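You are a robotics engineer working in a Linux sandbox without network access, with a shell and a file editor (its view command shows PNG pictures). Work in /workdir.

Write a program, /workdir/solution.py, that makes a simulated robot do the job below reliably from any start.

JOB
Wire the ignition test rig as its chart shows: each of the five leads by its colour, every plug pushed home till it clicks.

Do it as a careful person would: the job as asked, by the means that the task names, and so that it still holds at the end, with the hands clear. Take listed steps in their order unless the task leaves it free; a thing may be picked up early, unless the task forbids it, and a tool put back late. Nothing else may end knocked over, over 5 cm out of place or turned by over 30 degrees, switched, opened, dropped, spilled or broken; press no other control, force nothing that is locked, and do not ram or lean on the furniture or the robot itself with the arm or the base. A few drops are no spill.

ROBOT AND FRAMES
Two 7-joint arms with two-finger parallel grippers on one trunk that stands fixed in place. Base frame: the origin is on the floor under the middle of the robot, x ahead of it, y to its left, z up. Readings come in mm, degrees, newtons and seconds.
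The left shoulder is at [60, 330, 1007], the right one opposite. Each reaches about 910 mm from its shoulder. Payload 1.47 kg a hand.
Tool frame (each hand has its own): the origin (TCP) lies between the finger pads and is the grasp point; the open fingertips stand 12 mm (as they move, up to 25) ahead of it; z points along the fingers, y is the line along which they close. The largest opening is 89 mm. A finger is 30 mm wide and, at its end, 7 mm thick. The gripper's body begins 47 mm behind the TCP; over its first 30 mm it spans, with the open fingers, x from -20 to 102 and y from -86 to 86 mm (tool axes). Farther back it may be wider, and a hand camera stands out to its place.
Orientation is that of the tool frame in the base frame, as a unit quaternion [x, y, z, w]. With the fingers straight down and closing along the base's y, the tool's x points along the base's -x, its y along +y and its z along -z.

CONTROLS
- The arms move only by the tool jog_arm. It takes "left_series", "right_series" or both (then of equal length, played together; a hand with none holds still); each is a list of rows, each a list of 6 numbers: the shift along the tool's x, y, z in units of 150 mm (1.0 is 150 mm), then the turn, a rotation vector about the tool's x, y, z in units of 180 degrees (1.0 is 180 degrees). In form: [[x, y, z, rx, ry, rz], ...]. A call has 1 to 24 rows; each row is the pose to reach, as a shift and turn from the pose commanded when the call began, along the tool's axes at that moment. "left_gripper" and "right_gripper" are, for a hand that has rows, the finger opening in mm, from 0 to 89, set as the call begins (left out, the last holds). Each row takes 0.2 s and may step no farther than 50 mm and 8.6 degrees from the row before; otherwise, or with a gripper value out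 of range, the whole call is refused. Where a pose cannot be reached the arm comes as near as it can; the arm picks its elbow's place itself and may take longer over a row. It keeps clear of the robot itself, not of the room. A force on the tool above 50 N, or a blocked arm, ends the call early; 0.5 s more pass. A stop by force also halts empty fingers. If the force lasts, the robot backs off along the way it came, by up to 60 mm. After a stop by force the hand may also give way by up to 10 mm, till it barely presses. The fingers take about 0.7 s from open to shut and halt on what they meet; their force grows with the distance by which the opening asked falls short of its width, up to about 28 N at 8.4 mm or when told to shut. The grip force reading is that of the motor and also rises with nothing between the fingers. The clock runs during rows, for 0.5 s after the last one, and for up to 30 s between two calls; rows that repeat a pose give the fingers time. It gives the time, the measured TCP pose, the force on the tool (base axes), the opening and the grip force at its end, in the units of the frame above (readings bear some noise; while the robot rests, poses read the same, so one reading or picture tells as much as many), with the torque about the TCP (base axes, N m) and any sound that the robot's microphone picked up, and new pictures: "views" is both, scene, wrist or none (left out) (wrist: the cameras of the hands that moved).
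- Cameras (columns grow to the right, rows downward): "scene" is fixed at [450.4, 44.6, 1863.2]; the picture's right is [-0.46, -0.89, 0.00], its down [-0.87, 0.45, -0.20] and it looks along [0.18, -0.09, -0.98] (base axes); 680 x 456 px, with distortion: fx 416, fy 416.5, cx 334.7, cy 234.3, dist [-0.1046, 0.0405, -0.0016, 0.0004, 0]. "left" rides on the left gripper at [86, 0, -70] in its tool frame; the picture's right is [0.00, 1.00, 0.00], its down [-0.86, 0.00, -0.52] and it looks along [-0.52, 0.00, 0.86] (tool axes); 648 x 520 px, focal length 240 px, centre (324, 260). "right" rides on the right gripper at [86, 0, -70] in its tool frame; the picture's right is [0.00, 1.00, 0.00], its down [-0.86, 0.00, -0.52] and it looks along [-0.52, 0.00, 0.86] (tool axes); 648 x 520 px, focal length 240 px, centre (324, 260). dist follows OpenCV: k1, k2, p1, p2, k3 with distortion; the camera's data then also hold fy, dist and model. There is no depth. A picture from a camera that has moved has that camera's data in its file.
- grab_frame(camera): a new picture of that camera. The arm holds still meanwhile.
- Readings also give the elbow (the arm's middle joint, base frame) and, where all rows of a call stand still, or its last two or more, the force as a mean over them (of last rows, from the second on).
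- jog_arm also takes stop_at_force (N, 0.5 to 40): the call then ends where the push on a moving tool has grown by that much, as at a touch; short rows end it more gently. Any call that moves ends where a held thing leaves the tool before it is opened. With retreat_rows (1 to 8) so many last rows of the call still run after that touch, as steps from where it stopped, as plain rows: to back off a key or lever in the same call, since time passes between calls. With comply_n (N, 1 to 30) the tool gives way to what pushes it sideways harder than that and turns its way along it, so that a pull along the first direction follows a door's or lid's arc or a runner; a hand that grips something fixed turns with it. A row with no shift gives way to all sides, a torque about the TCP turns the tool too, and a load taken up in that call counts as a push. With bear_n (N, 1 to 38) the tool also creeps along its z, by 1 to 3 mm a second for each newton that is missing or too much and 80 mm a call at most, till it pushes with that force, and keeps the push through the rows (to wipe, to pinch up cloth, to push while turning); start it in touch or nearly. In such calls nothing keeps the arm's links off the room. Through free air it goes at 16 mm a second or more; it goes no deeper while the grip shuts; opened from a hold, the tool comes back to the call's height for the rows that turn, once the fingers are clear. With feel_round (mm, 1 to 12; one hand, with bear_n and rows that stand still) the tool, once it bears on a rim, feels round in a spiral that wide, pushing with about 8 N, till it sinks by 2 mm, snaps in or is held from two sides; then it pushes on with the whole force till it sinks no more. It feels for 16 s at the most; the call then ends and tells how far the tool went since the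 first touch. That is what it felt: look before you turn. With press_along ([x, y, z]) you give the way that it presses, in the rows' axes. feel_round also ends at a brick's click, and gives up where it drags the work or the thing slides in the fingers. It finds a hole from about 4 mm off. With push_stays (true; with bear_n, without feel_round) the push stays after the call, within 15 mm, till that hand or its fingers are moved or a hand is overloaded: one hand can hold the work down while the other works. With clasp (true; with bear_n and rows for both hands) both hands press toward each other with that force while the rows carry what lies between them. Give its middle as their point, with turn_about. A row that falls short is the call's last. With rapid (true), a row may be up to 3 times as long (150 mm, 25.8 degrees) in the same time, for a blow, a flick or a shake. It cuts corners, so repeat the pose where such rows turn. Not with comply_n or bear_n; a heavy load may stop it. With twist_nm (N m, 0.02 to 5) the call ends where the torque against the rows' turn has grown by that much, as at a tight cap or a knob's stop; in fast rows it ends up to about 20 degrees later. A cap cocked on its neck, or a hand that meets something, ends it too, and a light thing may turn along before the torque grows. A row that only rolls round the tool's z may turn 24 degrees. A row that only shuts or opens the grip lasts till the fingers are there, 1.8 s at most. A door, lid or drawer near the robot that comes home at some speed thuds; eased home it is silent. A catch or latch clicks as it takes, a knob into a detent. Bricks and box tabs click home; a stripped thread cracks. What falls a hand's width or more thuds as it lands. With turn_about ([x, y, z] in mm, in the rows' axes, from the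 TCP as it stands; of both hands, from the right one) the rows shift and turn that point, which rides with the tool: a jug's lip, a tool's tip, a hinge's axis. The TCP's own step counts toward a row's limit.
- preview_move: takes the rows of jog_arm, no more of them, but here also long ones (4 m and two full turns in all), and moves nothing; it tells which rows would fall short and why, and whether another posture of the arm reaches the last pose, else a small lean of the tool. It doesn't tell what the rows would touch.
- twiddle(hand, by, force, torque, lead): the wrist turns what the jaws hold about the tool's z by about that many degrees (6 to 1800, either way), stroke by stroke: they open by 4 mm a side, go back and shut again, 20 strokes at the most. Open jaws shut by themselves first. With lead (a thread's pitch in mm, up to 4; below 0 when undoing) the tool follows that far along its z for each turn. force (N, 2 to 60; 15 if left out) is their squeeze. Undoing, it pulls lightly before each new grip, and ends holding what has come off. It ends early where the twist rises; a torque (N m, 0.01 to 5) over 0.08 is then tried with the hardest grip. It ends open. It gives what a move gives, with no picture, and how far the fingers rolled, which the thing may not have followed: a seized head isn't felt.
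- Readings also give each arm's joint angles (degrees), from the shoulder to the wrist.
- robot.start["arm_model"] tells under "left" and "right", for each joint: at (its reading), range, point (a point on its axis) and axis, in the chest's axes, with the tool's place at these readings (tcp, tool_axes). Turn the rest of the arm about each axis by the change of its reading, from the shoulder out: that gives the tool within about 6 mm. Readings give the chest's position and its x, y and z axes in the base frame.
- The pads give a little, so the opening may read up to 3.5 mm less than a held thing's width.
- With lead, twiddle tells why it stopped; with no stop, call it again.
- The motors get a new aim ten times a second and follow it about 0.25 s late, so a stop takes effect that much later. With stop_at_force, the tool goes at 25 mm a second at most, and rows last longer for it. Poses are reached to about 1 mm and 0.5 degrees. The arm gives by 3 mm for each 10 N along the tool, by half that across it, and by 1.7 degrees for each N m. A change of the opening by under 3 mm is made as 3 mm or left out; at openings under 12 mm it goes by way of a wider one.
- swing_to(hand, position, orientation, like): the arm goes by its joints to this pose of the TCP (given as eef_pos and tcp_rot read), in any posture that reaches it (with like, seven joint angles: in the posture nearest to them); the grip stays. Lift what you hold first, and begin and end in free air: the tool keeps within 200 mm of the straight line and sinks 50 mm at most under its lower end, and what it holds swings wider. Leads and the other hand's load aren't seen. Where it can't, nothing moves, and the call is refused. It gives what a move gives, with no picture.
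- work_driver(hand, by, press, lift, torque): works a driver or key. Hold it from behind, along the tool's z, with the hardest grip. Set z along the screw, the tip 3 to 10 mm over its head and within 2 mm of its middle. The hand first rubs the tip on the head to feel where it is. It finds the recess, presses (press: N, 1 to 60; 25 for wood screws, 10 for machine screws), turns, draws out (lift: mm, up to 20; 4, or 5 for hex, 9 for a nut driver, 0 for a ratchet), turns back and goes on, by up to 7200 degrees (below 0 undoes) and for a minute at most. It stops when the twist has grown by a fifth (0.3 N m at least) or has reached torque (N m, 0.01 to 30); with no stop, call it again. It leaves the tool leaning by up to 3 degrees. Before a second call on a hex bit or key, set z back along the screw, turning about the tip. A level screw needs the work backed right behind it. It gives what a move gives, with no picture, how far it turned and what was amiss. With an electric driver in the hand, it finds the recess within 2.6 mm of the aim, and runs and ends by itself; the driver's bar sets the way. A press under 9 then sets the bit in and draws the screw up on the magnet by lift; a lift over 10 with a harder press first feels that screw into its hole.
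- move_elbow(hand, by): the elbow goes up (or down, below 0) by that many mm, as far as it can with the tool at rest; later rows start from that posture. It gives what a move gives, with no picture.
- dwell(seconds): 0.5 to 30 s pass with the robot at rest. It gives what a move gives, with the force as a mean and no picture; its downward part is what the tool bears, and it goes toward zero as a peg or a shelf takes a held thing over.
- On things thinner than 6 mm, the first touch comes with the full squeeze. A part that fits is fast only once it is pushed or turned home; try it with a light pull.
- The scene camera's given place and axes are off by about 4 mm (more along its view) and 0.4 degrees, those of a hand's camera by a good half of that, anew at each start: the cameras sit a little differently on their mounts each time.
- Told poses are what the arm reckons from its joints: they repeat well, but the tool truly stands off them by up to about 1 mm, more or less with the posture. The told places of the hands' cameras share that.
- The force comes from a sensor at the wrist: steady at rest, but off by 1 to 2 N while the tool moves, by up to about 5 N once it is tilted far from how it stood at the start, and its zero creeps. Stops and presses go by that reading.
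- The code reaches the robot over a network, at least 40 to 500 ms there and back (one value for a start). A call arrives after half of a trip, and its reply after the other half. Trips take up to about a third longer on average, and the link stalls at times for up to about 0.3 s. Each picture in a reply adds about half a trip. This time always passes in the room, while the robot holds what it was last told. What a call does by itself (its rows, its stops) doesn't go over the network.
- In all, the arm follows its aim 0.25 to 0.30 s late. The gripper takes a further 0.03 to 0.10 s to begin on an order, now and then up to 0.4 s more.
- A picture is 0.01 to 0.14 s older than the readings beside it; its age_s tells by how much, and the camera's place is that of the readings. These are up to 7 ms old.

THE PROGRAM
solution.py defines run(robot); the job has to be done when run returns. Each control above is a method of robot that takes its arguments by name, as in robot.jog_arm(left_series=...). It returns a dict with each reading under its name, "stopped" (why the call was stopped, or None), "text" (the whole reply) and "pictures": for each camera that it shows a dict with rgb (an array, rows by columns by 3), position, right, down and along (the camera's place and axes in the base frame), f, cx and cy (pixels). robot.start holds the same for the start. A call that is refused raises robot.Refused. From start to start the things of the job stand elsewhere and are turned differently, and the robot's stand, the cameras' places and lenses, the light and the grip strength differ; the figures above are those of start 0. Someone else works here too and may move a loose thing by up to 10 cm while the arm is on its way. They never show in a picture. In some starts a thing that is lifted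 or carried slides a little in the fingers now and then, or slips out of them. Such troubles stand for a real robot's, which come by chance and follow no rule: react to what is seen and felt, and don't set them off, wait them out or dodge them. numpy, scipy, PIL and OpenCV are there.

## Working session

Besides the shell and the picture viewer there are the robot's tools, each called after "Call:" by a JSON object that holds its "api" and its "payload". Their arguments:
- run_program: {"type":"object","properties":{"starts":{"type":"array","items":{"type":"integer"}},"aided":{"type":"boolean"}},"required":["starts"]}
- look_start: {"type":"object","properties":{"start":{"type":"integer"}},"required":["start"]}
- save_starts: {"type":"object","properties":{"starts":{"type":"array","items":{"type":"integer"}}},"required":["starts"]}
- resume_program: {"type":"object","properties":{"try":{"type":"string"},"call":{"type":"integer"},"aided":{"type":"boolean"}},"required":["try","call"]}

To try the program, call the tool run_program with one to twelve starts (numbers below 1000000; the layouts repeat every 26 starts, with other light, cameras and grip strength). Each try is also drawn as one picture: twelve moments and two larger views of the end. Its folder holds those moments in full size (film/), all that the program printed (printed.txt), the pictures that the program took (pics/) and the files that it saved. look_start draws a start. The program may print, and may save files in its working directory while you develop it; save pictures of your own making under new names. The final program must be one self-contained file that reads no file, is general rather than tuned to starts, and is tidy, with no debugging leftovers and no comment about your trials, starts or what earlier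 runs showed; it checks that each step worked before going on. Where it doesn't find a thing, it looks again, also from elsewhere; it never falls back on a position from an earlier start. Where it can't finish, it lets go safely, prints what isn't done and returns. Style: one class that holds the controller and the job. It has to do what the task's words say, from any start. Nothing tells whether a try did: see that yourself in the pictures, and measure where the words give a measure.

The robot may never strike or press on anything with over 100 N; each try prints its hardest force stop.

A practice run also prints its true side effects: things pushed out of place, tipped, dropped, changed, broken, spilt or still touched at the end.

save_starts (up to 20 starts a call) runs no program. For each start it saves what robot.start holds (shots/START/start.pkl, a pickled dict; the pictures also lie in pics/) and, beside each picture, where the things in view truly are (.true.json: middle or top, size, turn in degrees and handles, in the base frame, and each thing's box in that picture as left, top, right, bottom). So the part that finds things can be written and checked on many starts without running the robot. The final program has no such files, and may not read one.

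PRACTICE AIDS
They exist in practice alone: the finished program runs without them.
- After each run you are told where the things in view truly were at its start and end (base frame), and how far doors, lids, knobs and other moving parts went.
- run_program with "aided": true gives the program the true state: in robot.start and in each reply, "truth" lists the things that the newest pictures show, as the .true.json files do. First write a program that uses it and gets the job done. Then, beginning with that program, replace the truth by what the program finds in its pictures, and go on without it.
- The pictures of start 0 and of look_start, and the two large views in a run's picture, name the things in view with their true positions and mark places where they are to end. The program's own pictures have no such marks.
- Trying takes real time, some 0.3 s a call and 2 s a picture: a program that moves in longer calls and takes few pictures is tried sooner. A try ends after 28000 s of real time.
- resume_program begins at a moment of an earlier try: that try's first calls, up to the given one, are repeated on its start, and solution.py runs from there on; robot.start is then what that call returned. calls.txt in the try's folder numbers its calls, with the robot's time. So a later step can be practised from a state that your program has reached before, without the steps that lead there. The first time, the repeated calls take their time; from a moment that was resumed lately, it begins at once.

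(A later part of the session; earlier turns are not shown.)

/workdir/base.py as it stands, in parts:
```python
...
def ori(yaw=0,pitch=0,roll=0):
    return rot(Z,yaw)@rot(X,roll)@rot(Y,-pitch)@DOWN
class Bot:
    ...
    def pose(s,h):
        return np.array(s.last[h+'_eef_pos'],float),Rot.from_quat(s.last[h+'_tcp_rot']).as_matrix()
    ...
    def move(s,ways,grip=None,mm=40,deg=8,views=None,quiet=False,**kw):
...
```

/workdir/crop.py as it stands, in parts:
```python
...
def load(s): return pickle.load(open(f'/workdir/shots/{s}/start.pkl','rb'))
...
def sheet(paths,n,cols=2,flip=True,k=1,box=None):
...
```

```bash
cd /workdir && cat t3.py t4.py t5.py lay.py reach.py; ls runs runs/008_start1 runs/008_start1/pics; cat runs/008_start22/printed.txt | head -30; python3 -c "
import pickle
s=pickle.load(open('shots/0/start.pkl','rb'))
print(s.keys()); print(s['text']); print(s['arm_model'])
"
```

```text
def extra(r):
    return [l[:260] for l in r['text'].split('\n') if not any(k in l for k in('eef_pos','tcp_rot','joint','elbow','chest','clock','opening','grip_force','wrist_force','torque:','mean force','as much as was asked'))]
def run(robot):
    b=Bot(robot)
    H='left'
    def mv(p,R,show=True,**k):
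        r=b.move({H:[(p,R)]},quiet=True,**k); e=extra(r)
        q,Q=b.pose(H)
        if show: print('   t',r['clock'],'d',np.round(q+Q@off-S,1),'F',r[H+'_wrist_force'],'op',r[H+'_opening'],'stop',bool(r['stopped']),e)
        return r
    off=np.array([-34,0,20.5]); S=np.array([724.8,179.0-.8,777.5])
    try:
        R=ori(92); c=np.array([546,359,746.5]); a=-R[:,0]
        tip=c+27*a
        g=tip-R@off
        mv(g+[0,0,70],R,grip=28,views='wrist')
        mv(g,R)
        mv(g,R,grip=0,views='wrist')
        mv(g+[0,0,80],R,views='wrist')
        def at(d,dy,dz,R): return S+[d,dy,dz]-R@off
        R=ori(0)
        b.move({H:[(at(-70,0,30,R),R),(at(-25,0,0,R),R)]},views='wrist')
        for dy,dz,yaw,pit,roll in [(0,0,0,0,0),(1.5,0,0,0,0),(0,2,0,0,0),(0,-2,0,0,0),(-2.5,0,0,0,0),(0,3.2,0,0,0),(2.5,-2.5,0,0,0),(0,0,0,6,0),(0,0,0,-6,0),(0,0,6,0,0),(0,0,0,12,0),(0,0,0,0,-30)]:
            print('trial',dy,dz,yaw,pit,roll)
            R=ori(yaw,pit,roll)
            mv(at(-12,dy,dz,R),R,show=False)
            mv(at(-5,dy,dz,R),R,views='wrist')
            mv(at(14,dy,dz,R),R,mm=1.5,stop_at_force=8)
            q,Q=b.pose(H); d=(q+Q@off-S)[0]
            if d<4:
                mv(b.cmd[H][0],R,views='wrist',show=False)
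                r=b.move({H:[b.cmd[H]]*2},bear_n=10,feel_round=5,press_along=[-1,0,0],quiet=True); q,Q=b.pose(H)
                print('   feel',r['clock'],np.round(q+Q@off-S,1),r[H+'_wrist_force'],extra(r))
            q,Q=b.pose(H)
            mv(b.cmd[H][0]+[18,0,0],R,mm=1.5,stop_at_force=22,views='wrist')
            q,Q=b.pose(H)
            mv(q+[-3,0,0],R,mm=1.5)
            mv(q+[-6,0,0],R,mm=1.5)
            mv(q+[-24,0,0],R,mm=3)
    finally:
        b.dump()
def extra(r):
    return [l[:200] for l in r['text'].split('\n') if not any(k in l for k in('eef_pos','tcp_rot','joint','elbow','chest','clock','opening','grip_force','wrist_force','torque:','mean force','as much as was asked'))]
def run(robot):
    b=Bot(robot)
    H='left'
    def rep(r,tag=''):
        q,Q=b.pose(H)
        print('  ',tag,'t',r['clock'],'d',np.round(q+Q@off-S,1),'ang',np.degrees(Rot.from_matrix(Q@DOWN.T).as_rotvec()).round(1),'F',r[H+'_wrist_force'],'T',r[H+'_torque'],'op',r[H+'_opening'],'stop',bool(r['stopped']),extra(r))
    def mv(p,R,show=True,**k):
        r=b.move({H:[(p,R)]},quiet=True,**k)
        if show: rep(r)
        return r
    off=np.array([-34,0,20.0]); S=np.array([724.8,179.0-.8,776.8])
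    try:
        R=ori(90); c=np.array([611,359,746.5]); a=-R[:,0]
        tip=c+27*a
        g=tip-R@off
        mv(g+[0,0,70],R,grip=28)
        mv(g,R)
        mv(g,R,grip=0,views='wrist')
        mv(g+[0,0,80],R,views='wrist')
        def at(d,dy,dz,R): return S+[d,dy,dz]-R@off
        R=ori(0)
        b.move({H:[(at(-70,0,30,R),R),(at(-25,0,0,R),R)]},views='wrist')
        for yaw,pit,roll in [(0,0,0),(0,0,-30),(0,2,0),(0,-2,0),(0,3.5,0),(0,-3.5,0),(3.5,0,0),(0,5,0),(0,-5,0)]:
            print('trial',yaw,pit,roll)
            R=ori(yaw,pit,roll)
            mv(at(-5,0,0,R),R,show=False)
            mv(at(-5,0,0,R),R,views='wrist',show=False)
            mv(at(20,0,0,R),R,mm=1.5,stop_at_force=12)
            mv(at(-10,0,0,R),R,mm=3,show=False)
        print('comply')
        R=ori(0,7,0)
        mv(at(-5,0,0,R),R,show=False)
        mv(at(20,0,0,R),R,mm=1.5,stop_at_force=8)
        r=b.move({H:[b.cmd[H]]*15},bear_n=18,comply_n=1,press_along=[-1,0,0],quiet=True,views='wrist'); rep(r,'comply')
        print('regrip')
        q,Q=b.pose(H)
        mv(q,Q,grip=22,views='wrist')
        R=ori(0); q,Q=b.pose(H); d=(q+Q@off-S)[0]
        mv(at(d,0,0,R),R,views='wrist')
        mv(at(d,0,0,R),R,grip=0,views='wrist')
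        mv(at(24,0,0,R),R,mm=1.5,stop_at_force=22,views='wrist')
        mv(at(-10,0,0,R),R,mm=3)
        print('wiggle')
        R=ori(0,-8,0)
        mv(at(-5,0,0,R),R,show=False)
        mv(at(20,0,0,R),R,mm=1.5,stop_at_force=8)
        for pit in(-10,-6,-4,-2,0):
            R=ori(0,pit,0)
            mv(at(8,0,0,R),R,show=False)
            mv(at(20,0,0,R),R,mm=1.5,stop_at_force=12)
        mv(at(24,0,0,R),R,mm=1.5,stop_at_force=22,views='wrist')
        r=b.move({H:[b.cmd[H]]*10},bear_n=25,press_along=[-1,0,0],quiet=True,views='wrist'); rep(r,'bear')
        mv(b.cmd[H][0],R,grip=26,views='wrist')
        mv(b.cmd[H][0]+[0,0,60],R,views='wrist')
    finally:
        b.dump()
def extra(r):
    return [l[:200] for l in r['text'].split('\n') if not any(k in l for k in('eef_pos','tcp_rot','joint','elbow','chest','clock','opening','grip_force','wrist_force','torque:','mean force','as much as was asked'))]
def run(robot):
    b=Bot(robot)
    def mv(H,p,R,**k):
        r=b.move({H:[(p,R)]},**k); e=extra(r)
        if e: print('    ',e)
        return r
    try:
        # right camera looks at the left gripper
        b.move({'left':[([480,130,900],ori(90))],'right':[([480,-120,940],ori(90,45))]},grip=89)
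        mv('left',[480,130,900],ori(90),grip=13); b.grab('right')
        mv('left',[480,130,900],ori(90),grip=26); b.grab('right')
        mv('left',[480,130,900],ori(180),grip=26); b.grab('right')
        mv('left',[480,130,900],ori(270),grip=26); b.grab('right')
        mv('left',[480,130,900],ori(270),grip=13); b.grab('right')
        mv('right',[450,-330,1000],ori(-10))
        # long turn: red right plug with the left hand
        R=ori(270); g=np.array([611,-92+7,766.5])
        mv('left',g+[0,0,80],R,grip=26,views='wrist')
        mv('left',g,R); mv('left',g,R,grip=0); mv('left',g+[0,0,54],R)
        b.move({'left':[([600,-50,820],ori(180)),([590,0,820],ori(90)),([620,60,820],ori(0))]},views='both')
        mv('left',[620,60,767],ori(0),views='both')
        mv('left',[620,60,767],ori(0),grip=26)
        mv('left',[620,60,860],ori(0),views='both')
        # leaning pinch on the blue left plug
        R=ori(87,0,0); R=rot(Y,-20)@R
        print(R[:,2])
        c=np.array([689,170-7,746.5])
        mv('left',c-R[:,2]*100,R,grip=22,views='wrist')
        mv('left',c-R[:,2]*35,R)
        mv('left',c-R[:,2]*18,R,stop_at_force=2,mm=2,views='wrist')
        mv('left',b.cmd['left'][0],R,grip=0,views='wrist')
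        p=b.cmd['left'][0]+[-50,20,1]
        mv('left',p,R,views='wrist')
        mv('left',p+[0,0,30],R,views='wrist')
        mv('left',p,R)
        mv('left',p,R,grip=24)
        mv('left',p+[0,0,90],ori(87),views='wrist')
        # cable grip on the black lead
        R=ori(92); c=np.array([548,290,765.5])
        mv('left',c+[0,0,60],R,grip=20,views='wrist')
        mv('left',c+[0,0,8],R)
        mv('left',c-[0,0,4],R,stop_at_force=2,mm=2)
        mv('left',b.cmd['left'][0],R,grip=0,views='wrist')
        mv('left',c+[0,0,50],R,views='both')
        mv('left',c+[0,-60,50],R,views='wrist')
        mv('left',c+[0,-90,2],R)
        mv('left',c+[0,-90,2],R,grip=20)
        mv('left',c+[0,-90,80],R)
        b.move({'left':[([620,220,950],ori(10))],'right':[([620,-260,950],ori(-10))]},grip=0,views='both')
    finally:
        b.dump()
from crop import *
import json
L=pickle.load(open('layouts.pkl','rb'))
SO=np.array([307,215,142,102,62,-16,-80,-171,-263,-307.])
COL={'red':(220,30,30),'green':(20,160,40),'blue':(40,80,230),'yellow':(230,200,0),'black':(0,0,0)}
ch=['yellow','green','yellow','blue','black','green','red','blue','black','red']
ims=[]
for s in range(26):
    (fx,cy,yaw),_=L[s]; fx=round((fx+2-25)/50)*50+25
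    T={}
    for c in ('scene','left','right'):
        for th in json.load(open(f'shots/{s}/pics/000_{c}.true.json'))['things']: T[(th['name'],tuple(th['centre']))]=th
    k=.5
    im=np.full((170,520,3),235,np.uint8)
    def px(x,y): return (int(260-(y-cy)*k),int(25+(fx-x)*k))
    cv2.rectangle(im,px(fx,cy+342),px(fx+50,cy-329),(170,170,150),-1)
    for d,c in zip(SO,ch): cv2.circle(im,px(fx+6,cy+d),3,COL[c],-1)
    for (n,c),th in T.items():
        col=COL[n.split()[0]]
        if 'lead' in n:
            P=np.array(th['corners']); u=np.unique(P,axis=0); cv2.line(im,px(*u[0][:2]),px(*u[-1][:2]),col,1)
            for (n2,c2),t2 in T.items():
                if n2==n.split()[0]+' plug':
                    e=u[np.linalg.norm(u-c2,axis=1).argmin()]; d=np.array(c2)-e; d/=np.linalg.norm(d)
                    c2=np.array(c2)
                    cv2.line(im,px(*(c2-17*d)[:2]),px(*(c2+13*d)[:2]),col,6); cv2.line(im,px(*c2[:2]),px(*(c2+27*d)[:2]),(90,90,90),2)
    cv2.line(im,px(fx-290,0),px(fx-260,0),(255,0,255),2)
    cv2.putText(im,f'{s}: {fx},{cy:.0f}',(3,165),0,.5,(0,0,0),1)
    cv2.rectangle(im,(0,0),(519,169),(0,0,0))
    ims.append(im)
ims+= [ims[0]*0]
save('a',np.vstack([np.hstack(ims[i:i+3]) for i in range(0,27,3)]))
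from base import *
from crop import load
am=load(0)['arm_model']['left']
P=np.array(am['point']); print(np.linalg.norm(np.diff(np.vstack([P,am['tcp']]),axis=0),axis=1))
def margin(p,R,side=1):
    sh=np.array([60,330*side,1007.]); w=p-247*R[:,2]-sh
    a=w@R[:,2]; r=np.sqrt(w@w-a*a)
    return 648.8-np.hypot(a,r-76)
for xr in (725,675,625):
  print('rig x',xr)
  for pitch in (0,10,15,20,25,30):
    for roll in (0,-15,-30):
        R=ori(0,pitch,roll); row=[]
        for y in (400,300,200,100,0,-100,-200):
            row.append(margin(np.array([xr-17,y,778])-19*R[:,2],R))
        print(pitch,roll,np.round(row), R[:,2].round(2))
runs:
003_start0
004_start0
005_start0
006_start0
007_start0
008_start1
008_start10
008_start14
008_start2
008_start22
008_start5
008_start6
008_start7

runs/008_start1:
calls.txt
film
film.png
pics
printed.txt
solution.py

runs/008_start1/pics:
000_left.json
000_left.png
000_right.json
000_right.png
000_scene.json
000_scene.png
002_left.json
002_left.png
002_right.json
002_right.png
004_left.json
004_left.png
004_right.json
004_right.png
007_left.json
007_left.png
007_right.json
007_right.png
009_left.json
009_left.png
009_right.json
009_right.png
012_left.json
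012_left.png
012_right.json
012_right.png
014_left.json
014_left.png
014_right.json
014_right.png
017_left.json
017_left.png
017_right.json
017_right.png
019_left.json
019_left.png
019_right.json
019_right.png
022_left.json
022_left.png
022_right.json
022_right.png
t=5.2 left p=[480.9 169.5 930. ] err=[ 0.9 -0.5  0. ] rerr=[-0.1  0.2 -0.1] F=[0.1, 0.1, 0.1] T=[-0.01, 0.02, 0.01] open=88.7 g=0.0 q=[-48.1, -40.2, 71.3, 143.3, 50.0, 36.2, 168.4] stop=None
t=5.2 right p=[ 480.2 -170.   930.4] err=[0.2 0.  0.4] rerr=[-0.2 -0.1  0.1] F=[0.5, -0.4, -0.9] T=[0.06, 0.01, 0.03] open=88.7 g=0.0 q=[70.7, -19.5, -47.0, 144.0, -46.0, 33.8, -122.0] stop=None
t=8.1 left p=[ 655.   135.1 1100.4] err=[ 0.  -0.4  0.4] rerr=[-0.2  0.1  0.3] F=[0.1, -0.1, -0.1] T=[0.0, 0.01, 0.05] open=88.7 g=0.1 q=[-75.6, -40.2, 87.1, 116.0, 56.1, 17.9, 164.5] stop=None
t=8.1 right p=[ 654.4 -124.7 1100.3] err=[-0.6 -0.2  0.3] rerr=[-0.2 -0.  -0.1] F=[1.5, -0.7, -1.4] T=[0.04, -0.03, 0.08] open=88.7 g=0.1 q=[65.4, 1.4, -46.0, 115.2, -55.9, 18.6, -113.3] stop=None
t=11.3 left p=[534.4 210.9 850.1] err=[-0.6 -0.1  0.1] rerr=[ 0.  -0.3  0. ] F=[-0.1, 0.0, 0.0] T=[0.0, -0.02, -0.01] open=88.7 g=0.1 q=[-98.1, -38.7, 104.5, 119.3, 45.2, 58.6, 162.7] stop=None
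t=11.3 right p=[ 534.8 -188.9  850.2] err=[-0.2  0.1  0.2] rerr=[ 0.  -0.   0.1] F=[-0.2, -0.2, 0.1] T=[0.03, -0.02, 0.0] open=88.7 g=0.0 q=[55.4, 17.6, -40.7, 120.2, 15.5, 47.3, -174.6] stop=None
t=13.6 left p=[654.8 210.9 840.2] err=[-0.2 -0.1  0.2] rerr=[-0.1  0.2  0.1] F=[0.0, 0.1, 0.0] T=[-0.02, 0.01, 0.0] open=88.7 g=0.0 q=[-112.1, -46.1, 117.1, 109.6, 59.5, 38.7, 155.3] stop=None
t=13.6 right p=[ 654.4 -189.   840.1] err=[-0.6  0.   0.1] rerr=[ 0.  -0.  -0.1] F=[0.5, 0.1, -0.4] T=[-0.02, 0.05, 0.0] open=88.7 g=0.1 q=[40.4, 27.9, -27.1, 112.8, 15.7, 23.5, -175.2] stop=None
SHORT left .3, 102.9, 15.6, 45.9, -148.7]
right_elbow: [216.0, -228.9, 1239.8]
left joints allow a turn about the tool's z of: [350.0, 0.0]
right joints allow a turn about the tool's z of: [330.0, -30.0]
chest position: [-0.0, -0.0, 1007.0]
chest axes: [[1.0, 0.0, 0.0], [0.0, 1.0, -0.0001], [0.0, 0.0001, 1.0]]
SHORT right .3, 102.9, 15.6, 45.9, -148.7]
right_elbow: [216.0, -228.9, 1239.8]
left joints allow a turn about the tool's z of: [350.0, 0.0]
right joints allow a turn about the tool's z of: [330.0, -30.0]
chest position: [-0.0, -0.0, 1007.0]
chest axes: [[1.0, 0.0, 0.0], [0.0, 1.0, -0.0001], [0.0, 0.0001, 1.0]]
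t=16.4 left p=[637.  210.1 852.4] err=[0.1 0.2 0. ] rerr=[-0.1 -0.  -0.1] F=[0.3, 0.1, -0.2] T=[-0.01, 0.03, 0.0] open=25.7 g=0.1 q=[-109.7, -90.3, 78.3, 99.4, 90.8, 93.9, 175.2] stop=None
t=16.4 right p=[ 634.8 -189.4  853.3] err=[0.  0.2 0.1] rerr=[0. 0. 0.] F=[0.1, -0.1, -0.4] T=[0.02, 0.02, 0.01] open=25.7 g=0.0 q=[41.2, 29.5, -30.3, 102.9, 15.6, 45.9, -148.7] stop=None
t=18.5 left p=[639.6 211.6 949.7] err=[-0.4  0.6 -0.3] rerr=[-0.   0.   0.3] F=[0.1, 0.1, -0.2] T=[-0.01, 0.02, -0.01] open=0.0 g=20.1 q=[-120.4, -78.8, 73.2, 81.9, 80.8, 107.9, 164.8] stop=None
t=18.5 right p=[ 639.8 -189.5  950.3] err=[-0.2 -0.5  0.3] rerr=[ 0.2  0.1 -0.2] F=[0.1, -0.2, 0.0] T=[0.03, 0.01, 0.0] open=0.0 g=20.7 q=[34.2, 27.7, -26.7, 85.5, 13.1, 69.8, -164.2] stop=None
SHORT left 29.6, 90.0, 14.6, 66.4, -153.0]
right_elbow: [220.1, -254.0, 1245.9]
left joints allow a turn about the tool's z of: [350.0, 0.0]
right joints allow a turn about the tool's z of: [350.0, -30.0]
chest position: [0.1, -0.0, 1007.0]
chest axes: [[1.0, 0.0, -0.0001], [0.0, 1.0, 0.0], [0.0001, 0.0, 1.0]]
dict_keys(['stopped', 'text', 'clock', 'left_eef_pos', 'left_tcp_rot', 'left_wrist_force', 'left_torque', 'left_opening', 'left_grip_force', 'left_joint angles', 'left_elbow', 'right_eef_pos', 'right_tcp_rot', 'right_wrist_force', 'right_torque', 'right_opening', 'right_grip_force', 'right_joint angles', 'right_elbow', 'chest position', 'chest axes', 'pictures', 'arm_model'])
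clock: 0.0
left_eef_pos: [433.1, 163.4, 1068.2]
left_tcp_rot: [0.0, 1.0, 0.0, 0.0]
left_wrist_force: [0.0, 0.0, 0.0]
left_torque: [0.0, 0.0, 0.0]
left_opening: 88.8
left_grip_force: 0.1
left_joint angles: [39.7, -14.1, -13.6, 114.6, -3.3, 79.2, -152.9]
left_elbow: [50.8, 354.0, 1304.1]
right_eef_pos: [430.6, -170.5, 1062.0]
right_tcp_rot: [0.0, 1.0, 0.0, 0.001]
right_wrist_force: [0.0, 0.0, 0.0]
right_torque: [0.0, 0.0, 0.0]
right_opening: 88.8
right_grip_force: 0.0
right_joint angles: [84.3, -25.3, -49.5, 115.9, -19.2, 81.5, -139.4]
right_elbow: [90.9, -428.0, 1287.1]
chest position: [0.1, -0.1, 1006.9]
chest axes: [[1.0, 0.0004, 0.0], [-0.0004, 1.0, 0.0], [0.0, 0.0, 1.0]]
{'left': {'at': [39.68, -14.12, -13.61, 114.6, -3.34, 79.16, -152.89], 'range': [[-175.0, 175.0], [-116.0, 118.0], [-175.0, 175.0], [-3.0, 181.0], [-175.0, 175.0], [-95.0, 178.0], [-175.0, 175.0]], 'point': [[60.0, 330.0, 0.0], [60.0, 330.0, 0.0], [5.0, 375.6, 284.1], [51.0, 353.6, 296.6], [365.5, 197.8, 308.1], [365.5, 197.8, 308.1], [433.1, 163.1, 211.1]], 'axis': [[0.0, 0.0, -1.0], [0.6385, 0.7696, 0.0], [0.1878, -0.1558, -0.9698], [0.4449, 0.8938, -0.0574], [-0.8744, 0.4473, 0.1882], [0.4554, 0.8903, -0.0002], [0.0002, 0.0001, 1.0]], 'slides': [False, False, False, False, False, False, False], 'tcp': [433.1, 163.1, 61.3], 'tool_axes': [[-1.0, -0.0003, 0.0002], [-0.0003, 1.0, -0.0001], [-0.0002, -0.0001, -1.0]]}, 'right': {'at': [84.3, -25.27, -49.52, 115.94, -19.24, 81.52, -139.42], 'range': [[-175.0, 175.0], [-116.0, 118.0], [-175.0, 175.0], [-3.0, 181.0], [-175.0, 175.0], [-95.0, 178.0], [-175.0, 175.0]], 'point': [[60.0, -330.0, 0.0], [60.0, -330.0, 0.0], [47.6, -454.4, 265.0], [90.4, -427.7, 279.5], [372.5, -219.8, 301.8], [372.5, -219.8, 301.8], [430.4, -170.4, 204.9]], 'axis': [[0.0, 0.0, 1.0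], [-0.9951, 0.0993, 0.0], [-0.0424, -0.4247, 0.9043], [-0.5777, 0.7489, 0.3247], [0.7516, 0.6432, -0.1463], [-0.6504, 0.7596, -0.0013], [0.0017, -0.0003, -1.0]], 'slides': [False, False, False, False, False, False, False], 'tcp': [430.6, -170.4, 55.1], 'tool_axes': [[-1.0, 0.0002, -0.0017], [0.0002, 1.0, -0.0003], [0.0017, -0.0003, -1.0]]}}
```

View /workdir/start0/pics/000_scene.png

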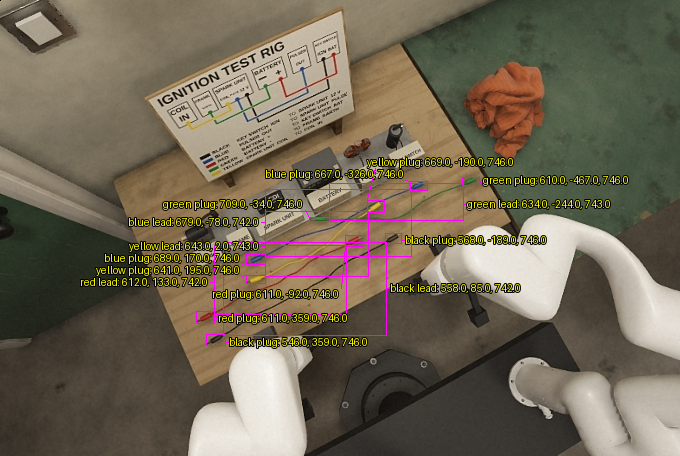

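```bash
cd /workdir && python3 lay.py && cat runs/006_start0/printed.txt | cut -c1-260 | tail -60; cat runs/008_start22/calls.txt | cut -c1-200 | head -12; grep -n "rig\|FINGER" -r runs/007_start0/printed.txt | head -3
```

```text
    t 3.3 d [-114.3  207.9   39.3] ang [ 0.1 -0.1 90. ] F [0.1, 0.2, -0.2] T [-0.03, 0.01, 0.0] op 27.5 stop False []
    t 4.5 d [-114.   208.   -30.4] ang [ 0.1 -0.1 90. ] F [0.0, 0.1, -0.2] T [-0.02, -0.01, 0.01] op 27.5 stop False []
    t 5.5 d [-113.8  207.6  -30.4] ang [ 0.  -0.1 89.9] F [-0.1, 0.1, -0.2] T [-0.02, -0.01, 0.01] op 12.8 stop False []
    t 6.7 d [-113.8  207.2   49.7] ang [ 0.  -0.1 89.9] F [0.0, 0.0, -0.4] T [-0.01, -0.01, 0.0] op 12.8 stop False []
t=10.4 left p=[665.4 178.2 796. ] err=[-0.4  0.  -0.8] rerr=[0.  0.  0.2] F=[-0.3, 0.3, -0.6] T=[-0.03, -0.05, 0.0] open=12.8 g=28.0 q=[18.8, 41.0, -6.0, 87.4, 5.0, 51.8, -168.6] stop=None
trial 0 0 0
    t 15.5 d [ 9.1  0.  -0.1] ang [0.1 0.3 0.3] F [-0.3, 0.2, -0.2] T [-0.01, -0.06, 0.01] op 12.8 stop True []
trial 0 0 -30
    t 23.4 d [ 9.7 -0.2  0. ] ang [-30.1   0.2  -0.5] F [-0.4, -0.2, -0.2] T [-0.05, -0.01, 0.03] op 12.8 stop True []
trial 0 2 0
    t 31.2 d [ 8.3 -0.1  0. ] ang [-0.1 -2.1  0.5] F [0.0, -0.1, -0.6] T [-0.01, 0.02, 0.01] op 12.8 stop True []
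trial 0 -2 0
    t 38.3 d [ 9.4 -0.  -0.2] ang [ 0.3  2.1 -0.1] F [0.0, -0.2, -0.3] T [-0.02, -0.02, 0.0] op 12.8 stop True []
trial 0 3.5 0
    t 45.0 d [ 7.3 -0.2 -0.2] ang [-0.5 -3.6 -0.1] F [0.4, -0.2, -0.6] T [-0.05, 0.07, 0.02] op 12.8 stop True []
trial 0 -3.5 0
    t 52.0 d [ 8.3 -0.1 -0.6] ang [ 0.3  3.6 -0.2] F [-1.7, -0.5, -1.0] T [0.0, -0.01, -0.01] op 12.8 stop True []
trial 3.5 0 0
    t 59.0 d [ 7.6  0.2 -0. ] ang [-0.1  0.   3.6] F [0.5, -0.5, -2.8] T [-0.06, 0.03, -0.08] op 12.8 stop True []
trial 0 5 0
    t 65.5 d [ 6.6  0.1 -0. ] ang [ 0.  -4.9  0.1] F [3.4, -0.8, -2.5] T [-0.09, 0.0, -0.04] op 12.8 stop True []
trial 0 -5 0
    t 72.7 d [ 7.3 -0.1 -0.7] ang [-0.2  4.9  0. ] F [-0.2, -0.1, -2.8] T [-0.04, -0.05, -0.02] op 12.8 stop True []
comply
    t 77.8 d [3.4 0.1 0.9] ang [ 0.2 -7.1  0. ] F [-0.5, -0.1, -1.6] T [-0.05, 0.03, -0.02] op 12.8 stop True []
   comply t 81.4 d [ 9.2 -0.   0.4] ang [ 0.3 -2.9  0.2] F [-17.8, 1.0, 0.8] T [-0.03, 0.33, 0.02] op 12.8 stop False []
regrip
    t 83.3 d [ 9.1 -0.1  0.5] ang [ 0.2 -2.7  0.2] F [-0.1, 0.2, -0.1] T [-0.03, -0.02, 0.0] op 21.6 stop False []
    t 84.4 d [17.2  2.2  5.1] ang [-0.2 -1.4  0.2] F [-0.5, 0.4, 0.1] T [-0.05, -0.08, 0.0] op 21.6 stop False []
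    t 85.5 d [16.9 -0.   5.5] ang [-0.3 -1.4  0. ] F [-0.3, -2.3, 0.2] T [-0.12, -0.03, -0.07] op 12.4 stop False []
    t 87.8 d [19.   0.2  5.4] ang [-0.1 -0.8 -0.1] F [-2.6, -0.4, 2.1] T [-0.1, 0.0, 0.04] op 12.4 stop True []
    t 90.5 d [-9.6  2.2 -0.7] ang [ 0.  -0.6  0.3] F [0.0, 0.3, 0.0] T [-0.04, 0.0, 0.0] op 12.4 stop False []
wiggle
    t 94.7 d [ 8.9  2.  -1.6] ang [-0.1  8.1  0.2] F [-1.1, 0.6, -0.4] T [-0.06, 0.06, 0.01] op 12.4 stop True []
    t 97.1 d [9.7 0.5 1.8] ang [ 0.   9.6 -0.2] F [-0.9, 0.4, 0.5] T [-0.04, -0.03, 0.01] op 12.4 stop True []
    t 99.6 d [ 8.9 -1.3 -1.8] ang [-0.3  6.7 -0.1] F [-1.2, 0.5, -0.7] T [-0.09, 0.05, 0.01] op 12.4 stop True []
    t 102.1 d [8.7 1.3 0.9] ang [0.3 3.9 0.2] F [-1.1, 0.5, -0.6] T [-0.06, -0.02, 0.0] op 12.4 stop True []
    t 104.6 d [ 8.6 -0.6 -0.6] ang [-0.1  1.9  0.2] F [-2.2, 0.7, -0.4] T [-0.05, 0.05, 0.0] op 12.4 stop True []
    t 107.1 d [ 8.4 -0.3  0.3] ang [ 0.  -0.3 -0.5] F [-2.6, 0.4, -0.4] T [-0.06, 0.1, 0.0] op 12.4 stop True []
    t 109.3 d [ 8.9  0.3 -0.8] ang [ 0.2  0.5 -0.1] F [-2.8, 0.0, -0.6] T [-0.04, 0.08, 0.0] op 12.0 stop True []
   bear t 110.9 d [19.   0.9  1.6] ang [ 0.2 -0.1  0.1] F [-1.8, -0.1, -0.7] T [-0.06, 0.02, -0.02] op 0.0 stop True ['stopped in row 5 (left hand): the held thing left the tool; the commanded pose is now the measured one']
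    t 112.3 d [18.9  0.9  1.7] ang [ 0.2 -0.1  0.1] F [-0.7, 0.9, 0.0] T [-0.08, -0.02, -0.01] op 26.0 stop False []
    t 113.3 d [18.3  0.9 60.8] ang [0.1 0.  0.1] F [-0.2, 0.3, -0.5] T [-0.05, -0.02, 0.0] op 26.0 stop False []
1 3.6 s jog_arm
2 5.2 s jog_arm
3 7.3 s jog_arm
4 8.1 s jog_arm
5 10.4 s jog_arm
6 11.3 s jog_arm
7 12.8 s jog_arm
8 13.6 s jog_arm
9 15.6 s jog_arm
10 16.4 s jog_arm
11 17.7 s jog_arm
12 18.5 s jog_arm
2:t=2.6 right p=[ 466.7 -131.5  971.4] err=[-13.3 -11.5  31.4] rerr=[ -8.6   9.  -21.4] F=[0.5, -0.4, 0.2] T=[0.03, 0.08, 0.01] open=88.8 g=0.0 q=[122.1, -115.9, -57.5, 133.0, -83.3, 95.5, -175.5] stop=None
8:t=16.4 right p=[ 376.  -306.6 1070.4] err=[-74.   23.4  70.4] rerr=[ -8.7   8.9 -21.7] F=[-0.3, 0.2, 0.1] T=[-0.05, -0.05, 0.0] open=88.8 g=0.0 q=[101.9, -61.7, -51.6, 115.1, -41.4, 118.6, -92.4] stop=None
37:t=64.8 right p=[ 548.  -311.8  988.9] err=[-72.  -51.8  38.9] rerr=[ -9.    8.9 -21.6] F=[0.0, 0.4, 0.5] T=[-0.08, -0.01, 0.01] open=0.0 g=23.1 q=[124.9, -60.9, -79.2, 92.3, -58.3, 110.7, -105.7] stop=None
```

View /workdir/v/a.png

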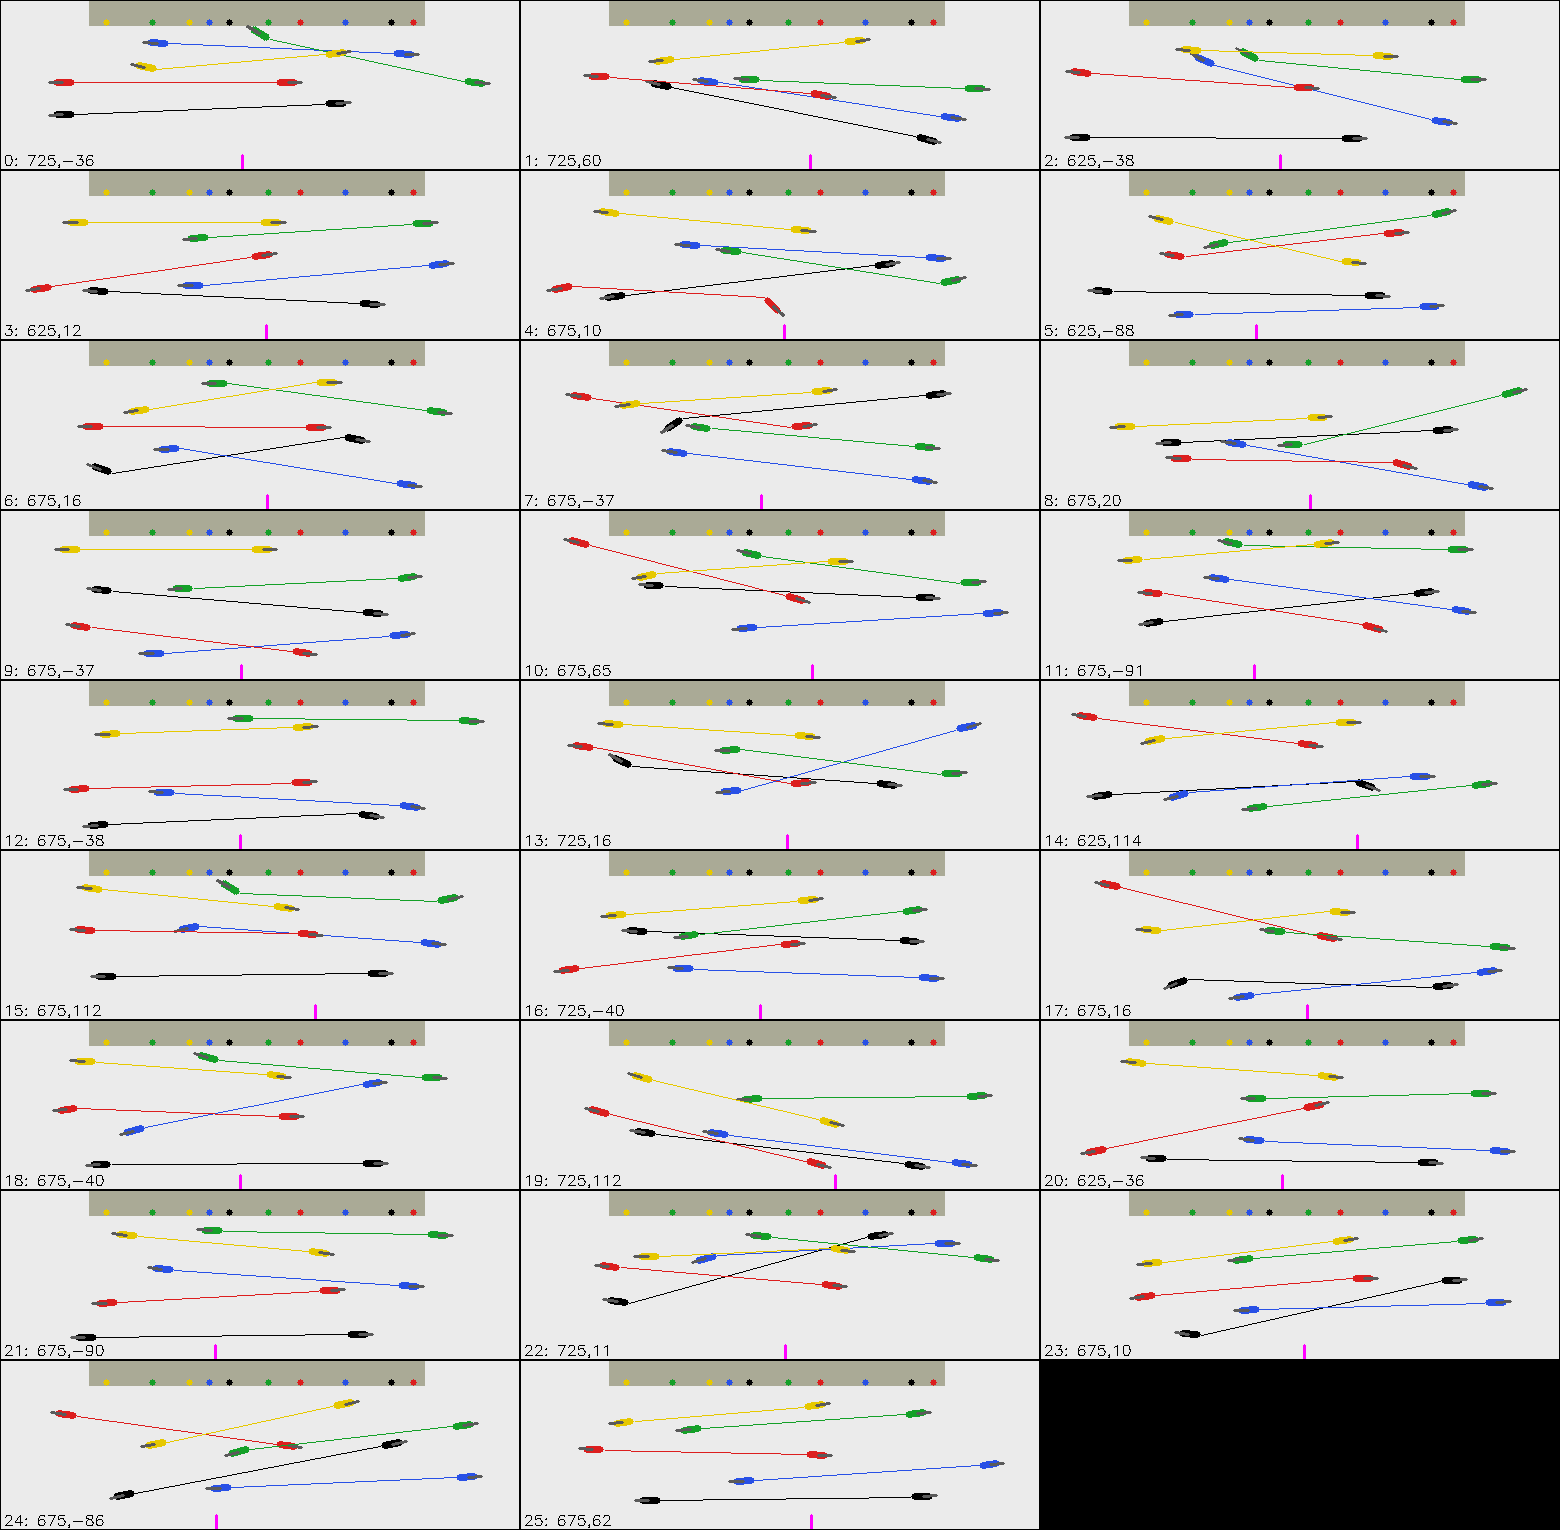

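```bash
cd /workdir && ls runs/006_start0/pics/*left.png runs/005_start0/pics/*left.png | tr '\n' ' '; python3 -c "
from crop import *
import glob
f=sorted(glob.glob('runs/006_start0/pics/*_left.png'))
sheet([f[1],f[2],f[3],f[4],f[5],f[-1]],'a',3,flip=True)
"
```

```text
runs/005_start0/pics/000_left.png runs/005_start0/pics/001_left.png runs/005_start0/pics/003_left.png runs/005_start0/pics/005_left.png runs/005_start0/pics/006_left.png runs/005_start0/pics/009_left.png runs/005_start0/pics/011_left.png runs/005_start0/pics/017_left.png runs/005_start0/pics/020_left.png runs/005_start0/pics/026_left.png runs/005_start0/pics/029_left.png runs/005_start0/pics/032_left.png runs/005_start0/pics/038_left.png runs/005_start0/pics/040_left.png runs/005_start0/pics/046_left.png runs/005_start0/pics/049_left.png runs/005_start0/pics/052_left.png runs/005_start0/pics/058_left.png runs/005_start0/pics/060_left.png runs/005_start0/pics/063_left.png runs/005_start0/pics/069_left.png runs/005_start0/pics/071_left.png runs/005_start0/pics/074_left.png runs/005_start0/pics/080_left.png runs/005_start0/pics/082_left.png runs/005_start0/pics/088_left.png runs/005_start0/pics/091_left.png runs/005_start0/pics/097_left.png runs/005_start0/pics/099_left.png runs/005_start0/pics/105_left.png runs/005_start0/pics/107_left.png runs/005_start0/pics/110_left.png runs/005_start0/pics/115_left.png runs/005_start0/pics/118_left.png runs/005_start0/pics/120_left.png runs/006_start0/pics/000_left.png runs/006_start0/pics/003_left.png runs/006_start0/pics/005_left.png runs/006_start0/pics/006_left.png runs/006_start0/pics/009_left.png runs/006_start0/pics/014_left.png runs/006_start0/pics/019_left.png runs/006_start0/pics/024_left.png runs/006_start0/pics/029_left.png runs/006_start0/pics/034_left.png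 runs/006_start0/pics/039_left.png runs/006_start0/pics/044_left.png runs/006_start0/pics/049_left.png runs/006_start0/pics/056_left.png runs/006_start0/pics/057_left.png runs/006_start0/pics/059_left.png runs/006_start0/pics/060_left.png runs/006_start0/pics/061_left.png runs/006_start0/pics/078_left.png runs/006_start0/pics/080_left.png runs/006_start0/pics/081_left.png runs/006_start0/pics/082_left.png 
```

View /workdir/v/a.png

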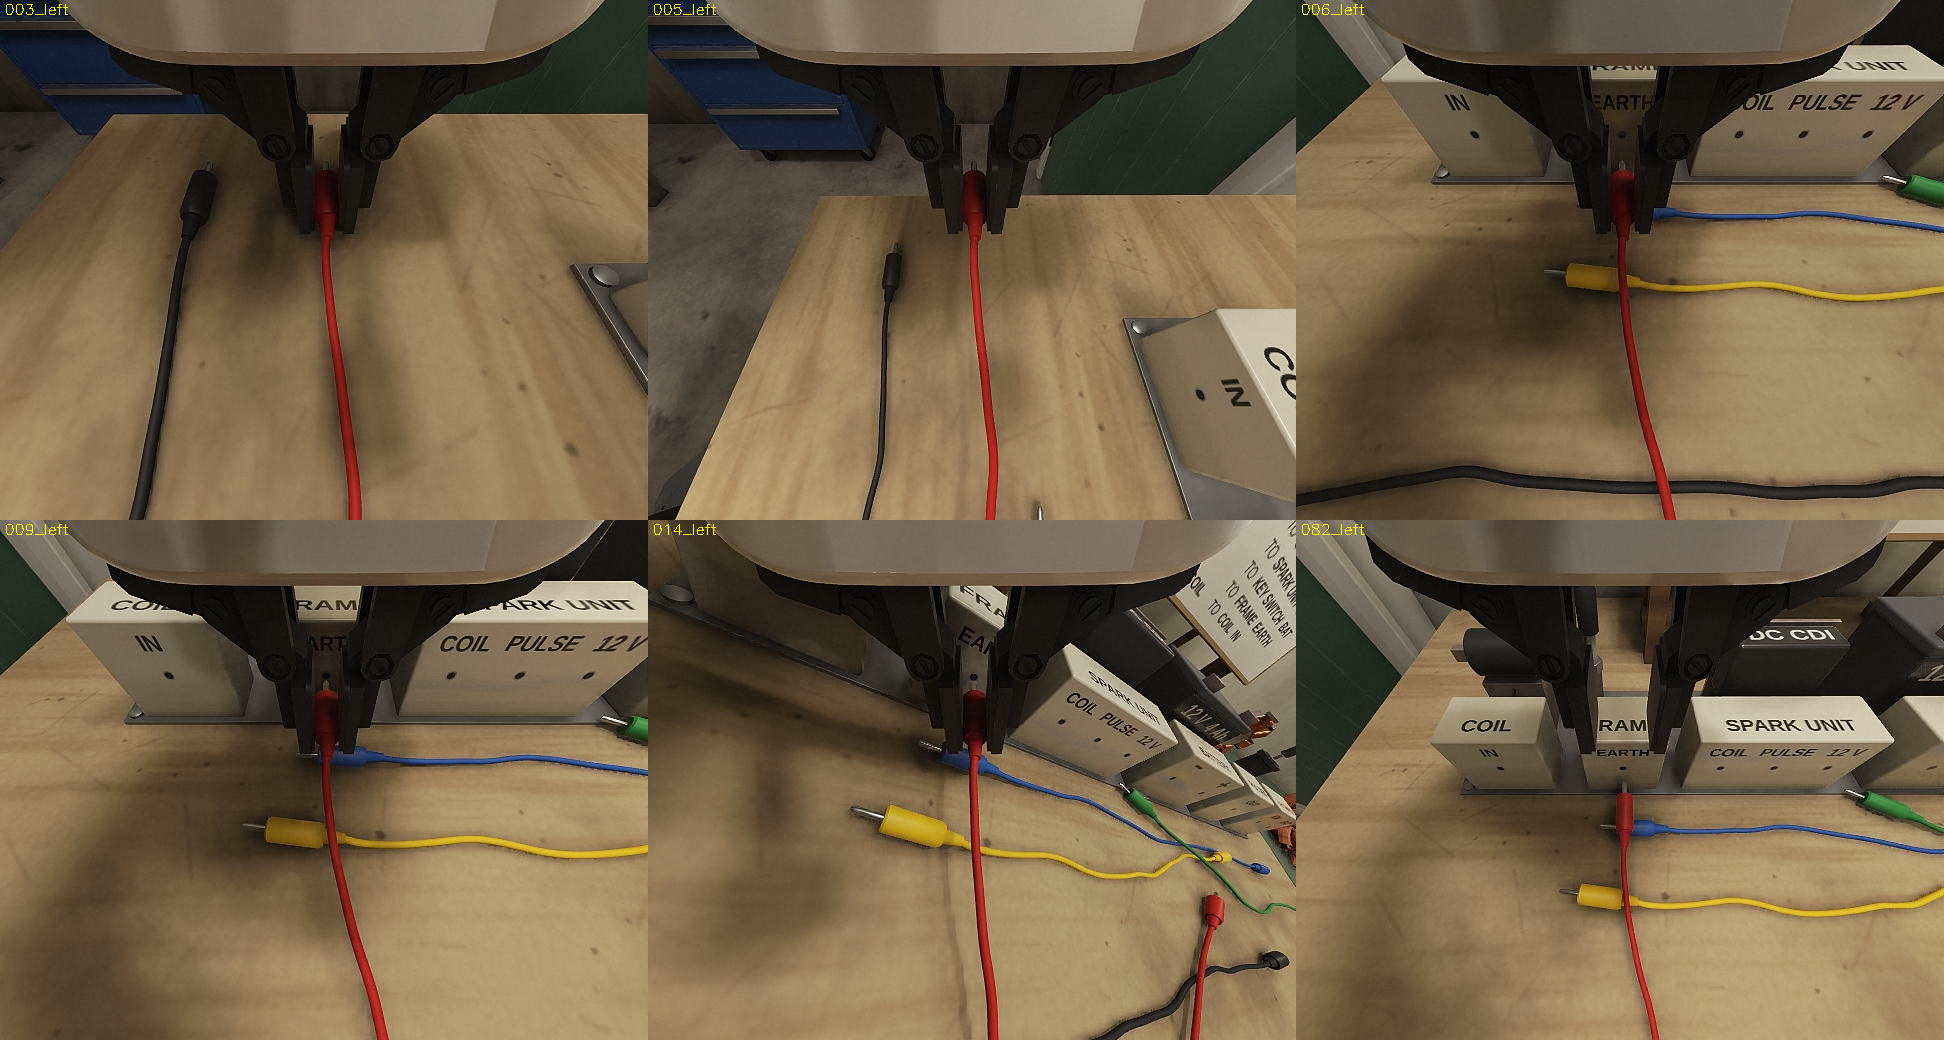

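```bash
cd /workdir && cat > t6.py <<'EOF'
def run(robot):
    b=Bot(robot)
    LIKE=[-50.0, 35.0, 70.0, 115.0, -40.0, 60.0, -130.0]
    S={'left':1,'right':-1}
    for h,s in S.items():
        try:
            r=robot.swing_to(hand=h,position=[450,s*250,1020],orientation=Rot.from_matrix(ori(0)).as_quat().tolist(),like=LIKE)
            b.last=r; b.cmd[h]=b.pose(h); print(h,r['clock'],r[h+'_eef_pos'],r[h+'_joint angles'],r[h+'_elbow'],r['stopped'])
        except robot.Refused as e: print('refused',e)
    def go(x,y,z,yaw,pitch=0,roll=0,via=()):
        w={h:[([x,s*y,z],ori(s*a,pitch,s*roll)) for a in (*via,yaw)] for h,s in S.items()}
        r=b.move(w,mm=45,deg=8.3,quiet=True,grip=20)
        for h in S:
            e=np.linalg.norm(b.pose(h)[0]-w[h][-1][0]); a=np.degrees(Rot.from_matrix(b.pose(h)[1]@w[h][-1][1].T).magnitude())
            print((x,y,z,yaw,pitch,roll) if h=='left' else '   ',h[0],round(e),round(a),np.round(r[h+'_joint angles']).astype(int).tolist(),np.round(r[h+'_elbow']).astype(int).tolist(),end=' ')
            if e>6 or a>3: b.cmd[h]=b.pose(h); print([l for l in r['text'].split('\n') if 'short' in l or 'row' in l][:2],end='')
        print()
    go(600,420,930,0); go(700,420,930,0); go(600,500,900,0); go(600,420,930,-30); go(600,420,930,-60); go(550,200,900,0); go(550,200,900,-45); go(550,200,900,-75)
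    go(550,200,900,90);go(550,200,900,180);go(550,250,900,270);go(550,250,900,300);go(550,250,900,330)
    go(550,200,900,90,via=(180,)); go(300,350,930,90); go(280,480,930,90);go(500,250,950,0)
    p=robot.preview_move(left_series=[[-1,0,0,0,0,0],[-3,0,0,0,0,0],[0,0,0,0,0,.9]])
    print({k:v for k,v in p.items() if k not in b.last or k in('text','stopped')})
EOF
cat base.py t6.py > solution.py
```

```text
(no output)
```

Call:
{"api": "run_program", "payload": {"starts": [22]}}

```text
start 22: the program ran to its end; ended at 53 s after 21 calls; force stops 0; side effects: none; picture: runs/009_start22/film.png
truly, at the start (base frame, mm): black lead middle [605.0, 73.0, 744.0]; black plug middle [552.0, 337.0, 746.0], turned -7.0 degrees; black plug middle [684.0, -187.0, 747.0], turned 5.0 degrees; blue lead middle [655.0, -78.0, 743.0]; blue plug middle [638.0, 161.0, 747.0], turned -166.0 degrees; blue plug middle [668.0, -320.0, 746.0], turned -179.0 degrees; red lead middle [603.0, 130.0, 742.0]; red plug middle [622.0, 354.0, 746.0], turned -5.0 degrees; red plug middle [584.0, -95.0, 746.0], turned 175.0 degrees; green lead middle [659.0, -174.0, 743.0]; green plug middle [683.0, 51.0, 746.0], turned -5.0 degrees; green plug middle [637.0, -399.0, 746.0], turned 178.0 degrees; yellow lead middle [655.0, 81.0, 743.0]; yellow plug middle [642.0, 275.0, 746.0], turned 1.0 degrees; yellow plug middle [655.0, -112.0, 747.0], turned -30.0 degrees
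truly, at the end (base frame, mm): black lead middle [605.0, 73.0, 744.0]; black plug middle [552.0, 337.0, 746.0], turned -7.0 degrees; black plug middle [684.0, -187.0, 747.0], turned 5.0 degrees; blue lead middle [655.0, -78.0, 743.0]; blue plug middle [638.0, 161.0, 747.0], turned -166.0 degrees; blue plug middle [668.0, -320.0, 746.0], turned -179.0 degrees; red lead middle [603.0, 130.0, 742.0]; red plug middle [622.0, 354.0, 746.0], turned -5.0 degrees; red plug middle [584.0, -95.0, 746.0], turned 175.0 degrees; green lead middle [659.0, -174.0, 743.0]; green plug middle [683.0, 51.0, 746.0], turned -5.0 degrees; green plug middle [637.0, -399.0, 746.0], turned 178.0 degrees; yellow lead middle [655.0, 81.0, 743.0]; yellow plug middle [642.0, 275.0, 746.0], turned 1.0 degrees; yellow plug middle [655.0, -112.0, 747.0], turned -30.0 degrees
 509, 1014]     r 1 0 [-45, 96, 115, 108, -88, 115, -163] [302, -503, 998] 
(550, 200, 900, -75, 0, 0) l 1 18 [-43, 100, 118, 108, -92, 120, -175] [306, 496, 979] ['left hand out of reach, approached as far as the arm can: row 3 (row 3: joint 7 at its end (1 is at the shoulder); short by 1.0 mm and 10.0 degrees)', 'right hand out of reach, approached as far as the arm can: row 3 (row 3: joint 7 at its end (1 is at the shoulder); short by 1.0 mm and 10.0 degrees)']    r 2 18 [-45, 96, 115, 108, -89, 116, -175] [302, -502, 996] ['left hand out of reach, approached as far as the arm can: row 3 (row 3: joint 7 at its end (1 is at the shoulder); short by 1.0 mm and 10.0 degrees)', 'right hand out of reach, approached as far as the arm can: row 3 (row 3: joint 7 at its end (1 is at the shoulder); short by 1.0 mm and 10.0 degrees)']
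(550, 200, 900, 90, 0, 0) l 1 0 [-44, 97, 116, 108, -89, 116, -28] [303, 501, 993]     r 1 0 [-45, 95, 114, 108, -88, 115, -28] [301, -505, 1002] 
(550, 200, 900, 180, 0, 0) l 0 0 [-45, 96, 115, 108, -89, 116, 62] [303, 502, 996]     r 1 0 [-46, 94, 113, 108, -87, 114, 62] [299, -507, 1006] 
(550, 250, 900, 270, 0, 0) l 1 0 [-51, 98, 116, 110, -88, 117, 148] [281, 529, 990]     r 1 0 [-53, 94, 113, 111, -85, 113, 147] [274, -537, 1008] 
(550, 250, 900, 300, 0, 0) l 1 0 [-59, 76, 102, 111, -72, 96, 175] [250, 544, 1089]     r 1 0 [-59, 74, 101, 111, -71, 94, 174] [246, -544, 1098] 
(550, 250, 900, 330, 0, 0) l 1 0 [-50, 20, 64, 116, -22, 57, 175] [175, 395, 1274]     r 1 0 [-51, 20, 66, 116, -22, 57, 175] [174, -396, 1274] 
(550, 200, 900, 90, 0, 0) l 1 0 [-54, 58, 91, 110, -59, 81, -36] [249, 498, 1164]     r 1 0 [-54, 59, 92, 110, -60, 82, -36] [249, -502, 1159] 
(300, 350, 930, 90, 0, 0) l 1 0 [-115, 82, 130, 156, -50, 97, -43] [-25, 605, 1083]     r 1 0 [-116, 82, 130, 156, -50, 98, -44] [-27, -605, 1080] 
(280, 480, 930, 90, 0, 0) l 1 0 [-130, 93, 127, 150, -58, 110, -65] [-97, 582, 1025]     r 1 0 [-130, 93, 126, 150, -58, 110, -65] [-98, -582, 1022] 
(500, 250, 950, 0, 0, 0) l 1 0 [-63, 76, 112, 117, -67, 102, -121] [229, 558, 1097]     r 1 0 [-64, 76, 112, 117, -67, 102, -121] [228, -559, 1095] 
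{'stopped': None, 'text': 'left hand would fall short: row 2, 3 (row 2: the arm is stretched; short by 200.0 mm and 0.0 degrees; another posture of the arm reaches the last pose)', 'left hand would fall short': 'row 2, 3 (row 2: the arm is stretched; short by 200.0 mm and 0.0 degrees; another posture of the arm reaches the last pose)'}
```

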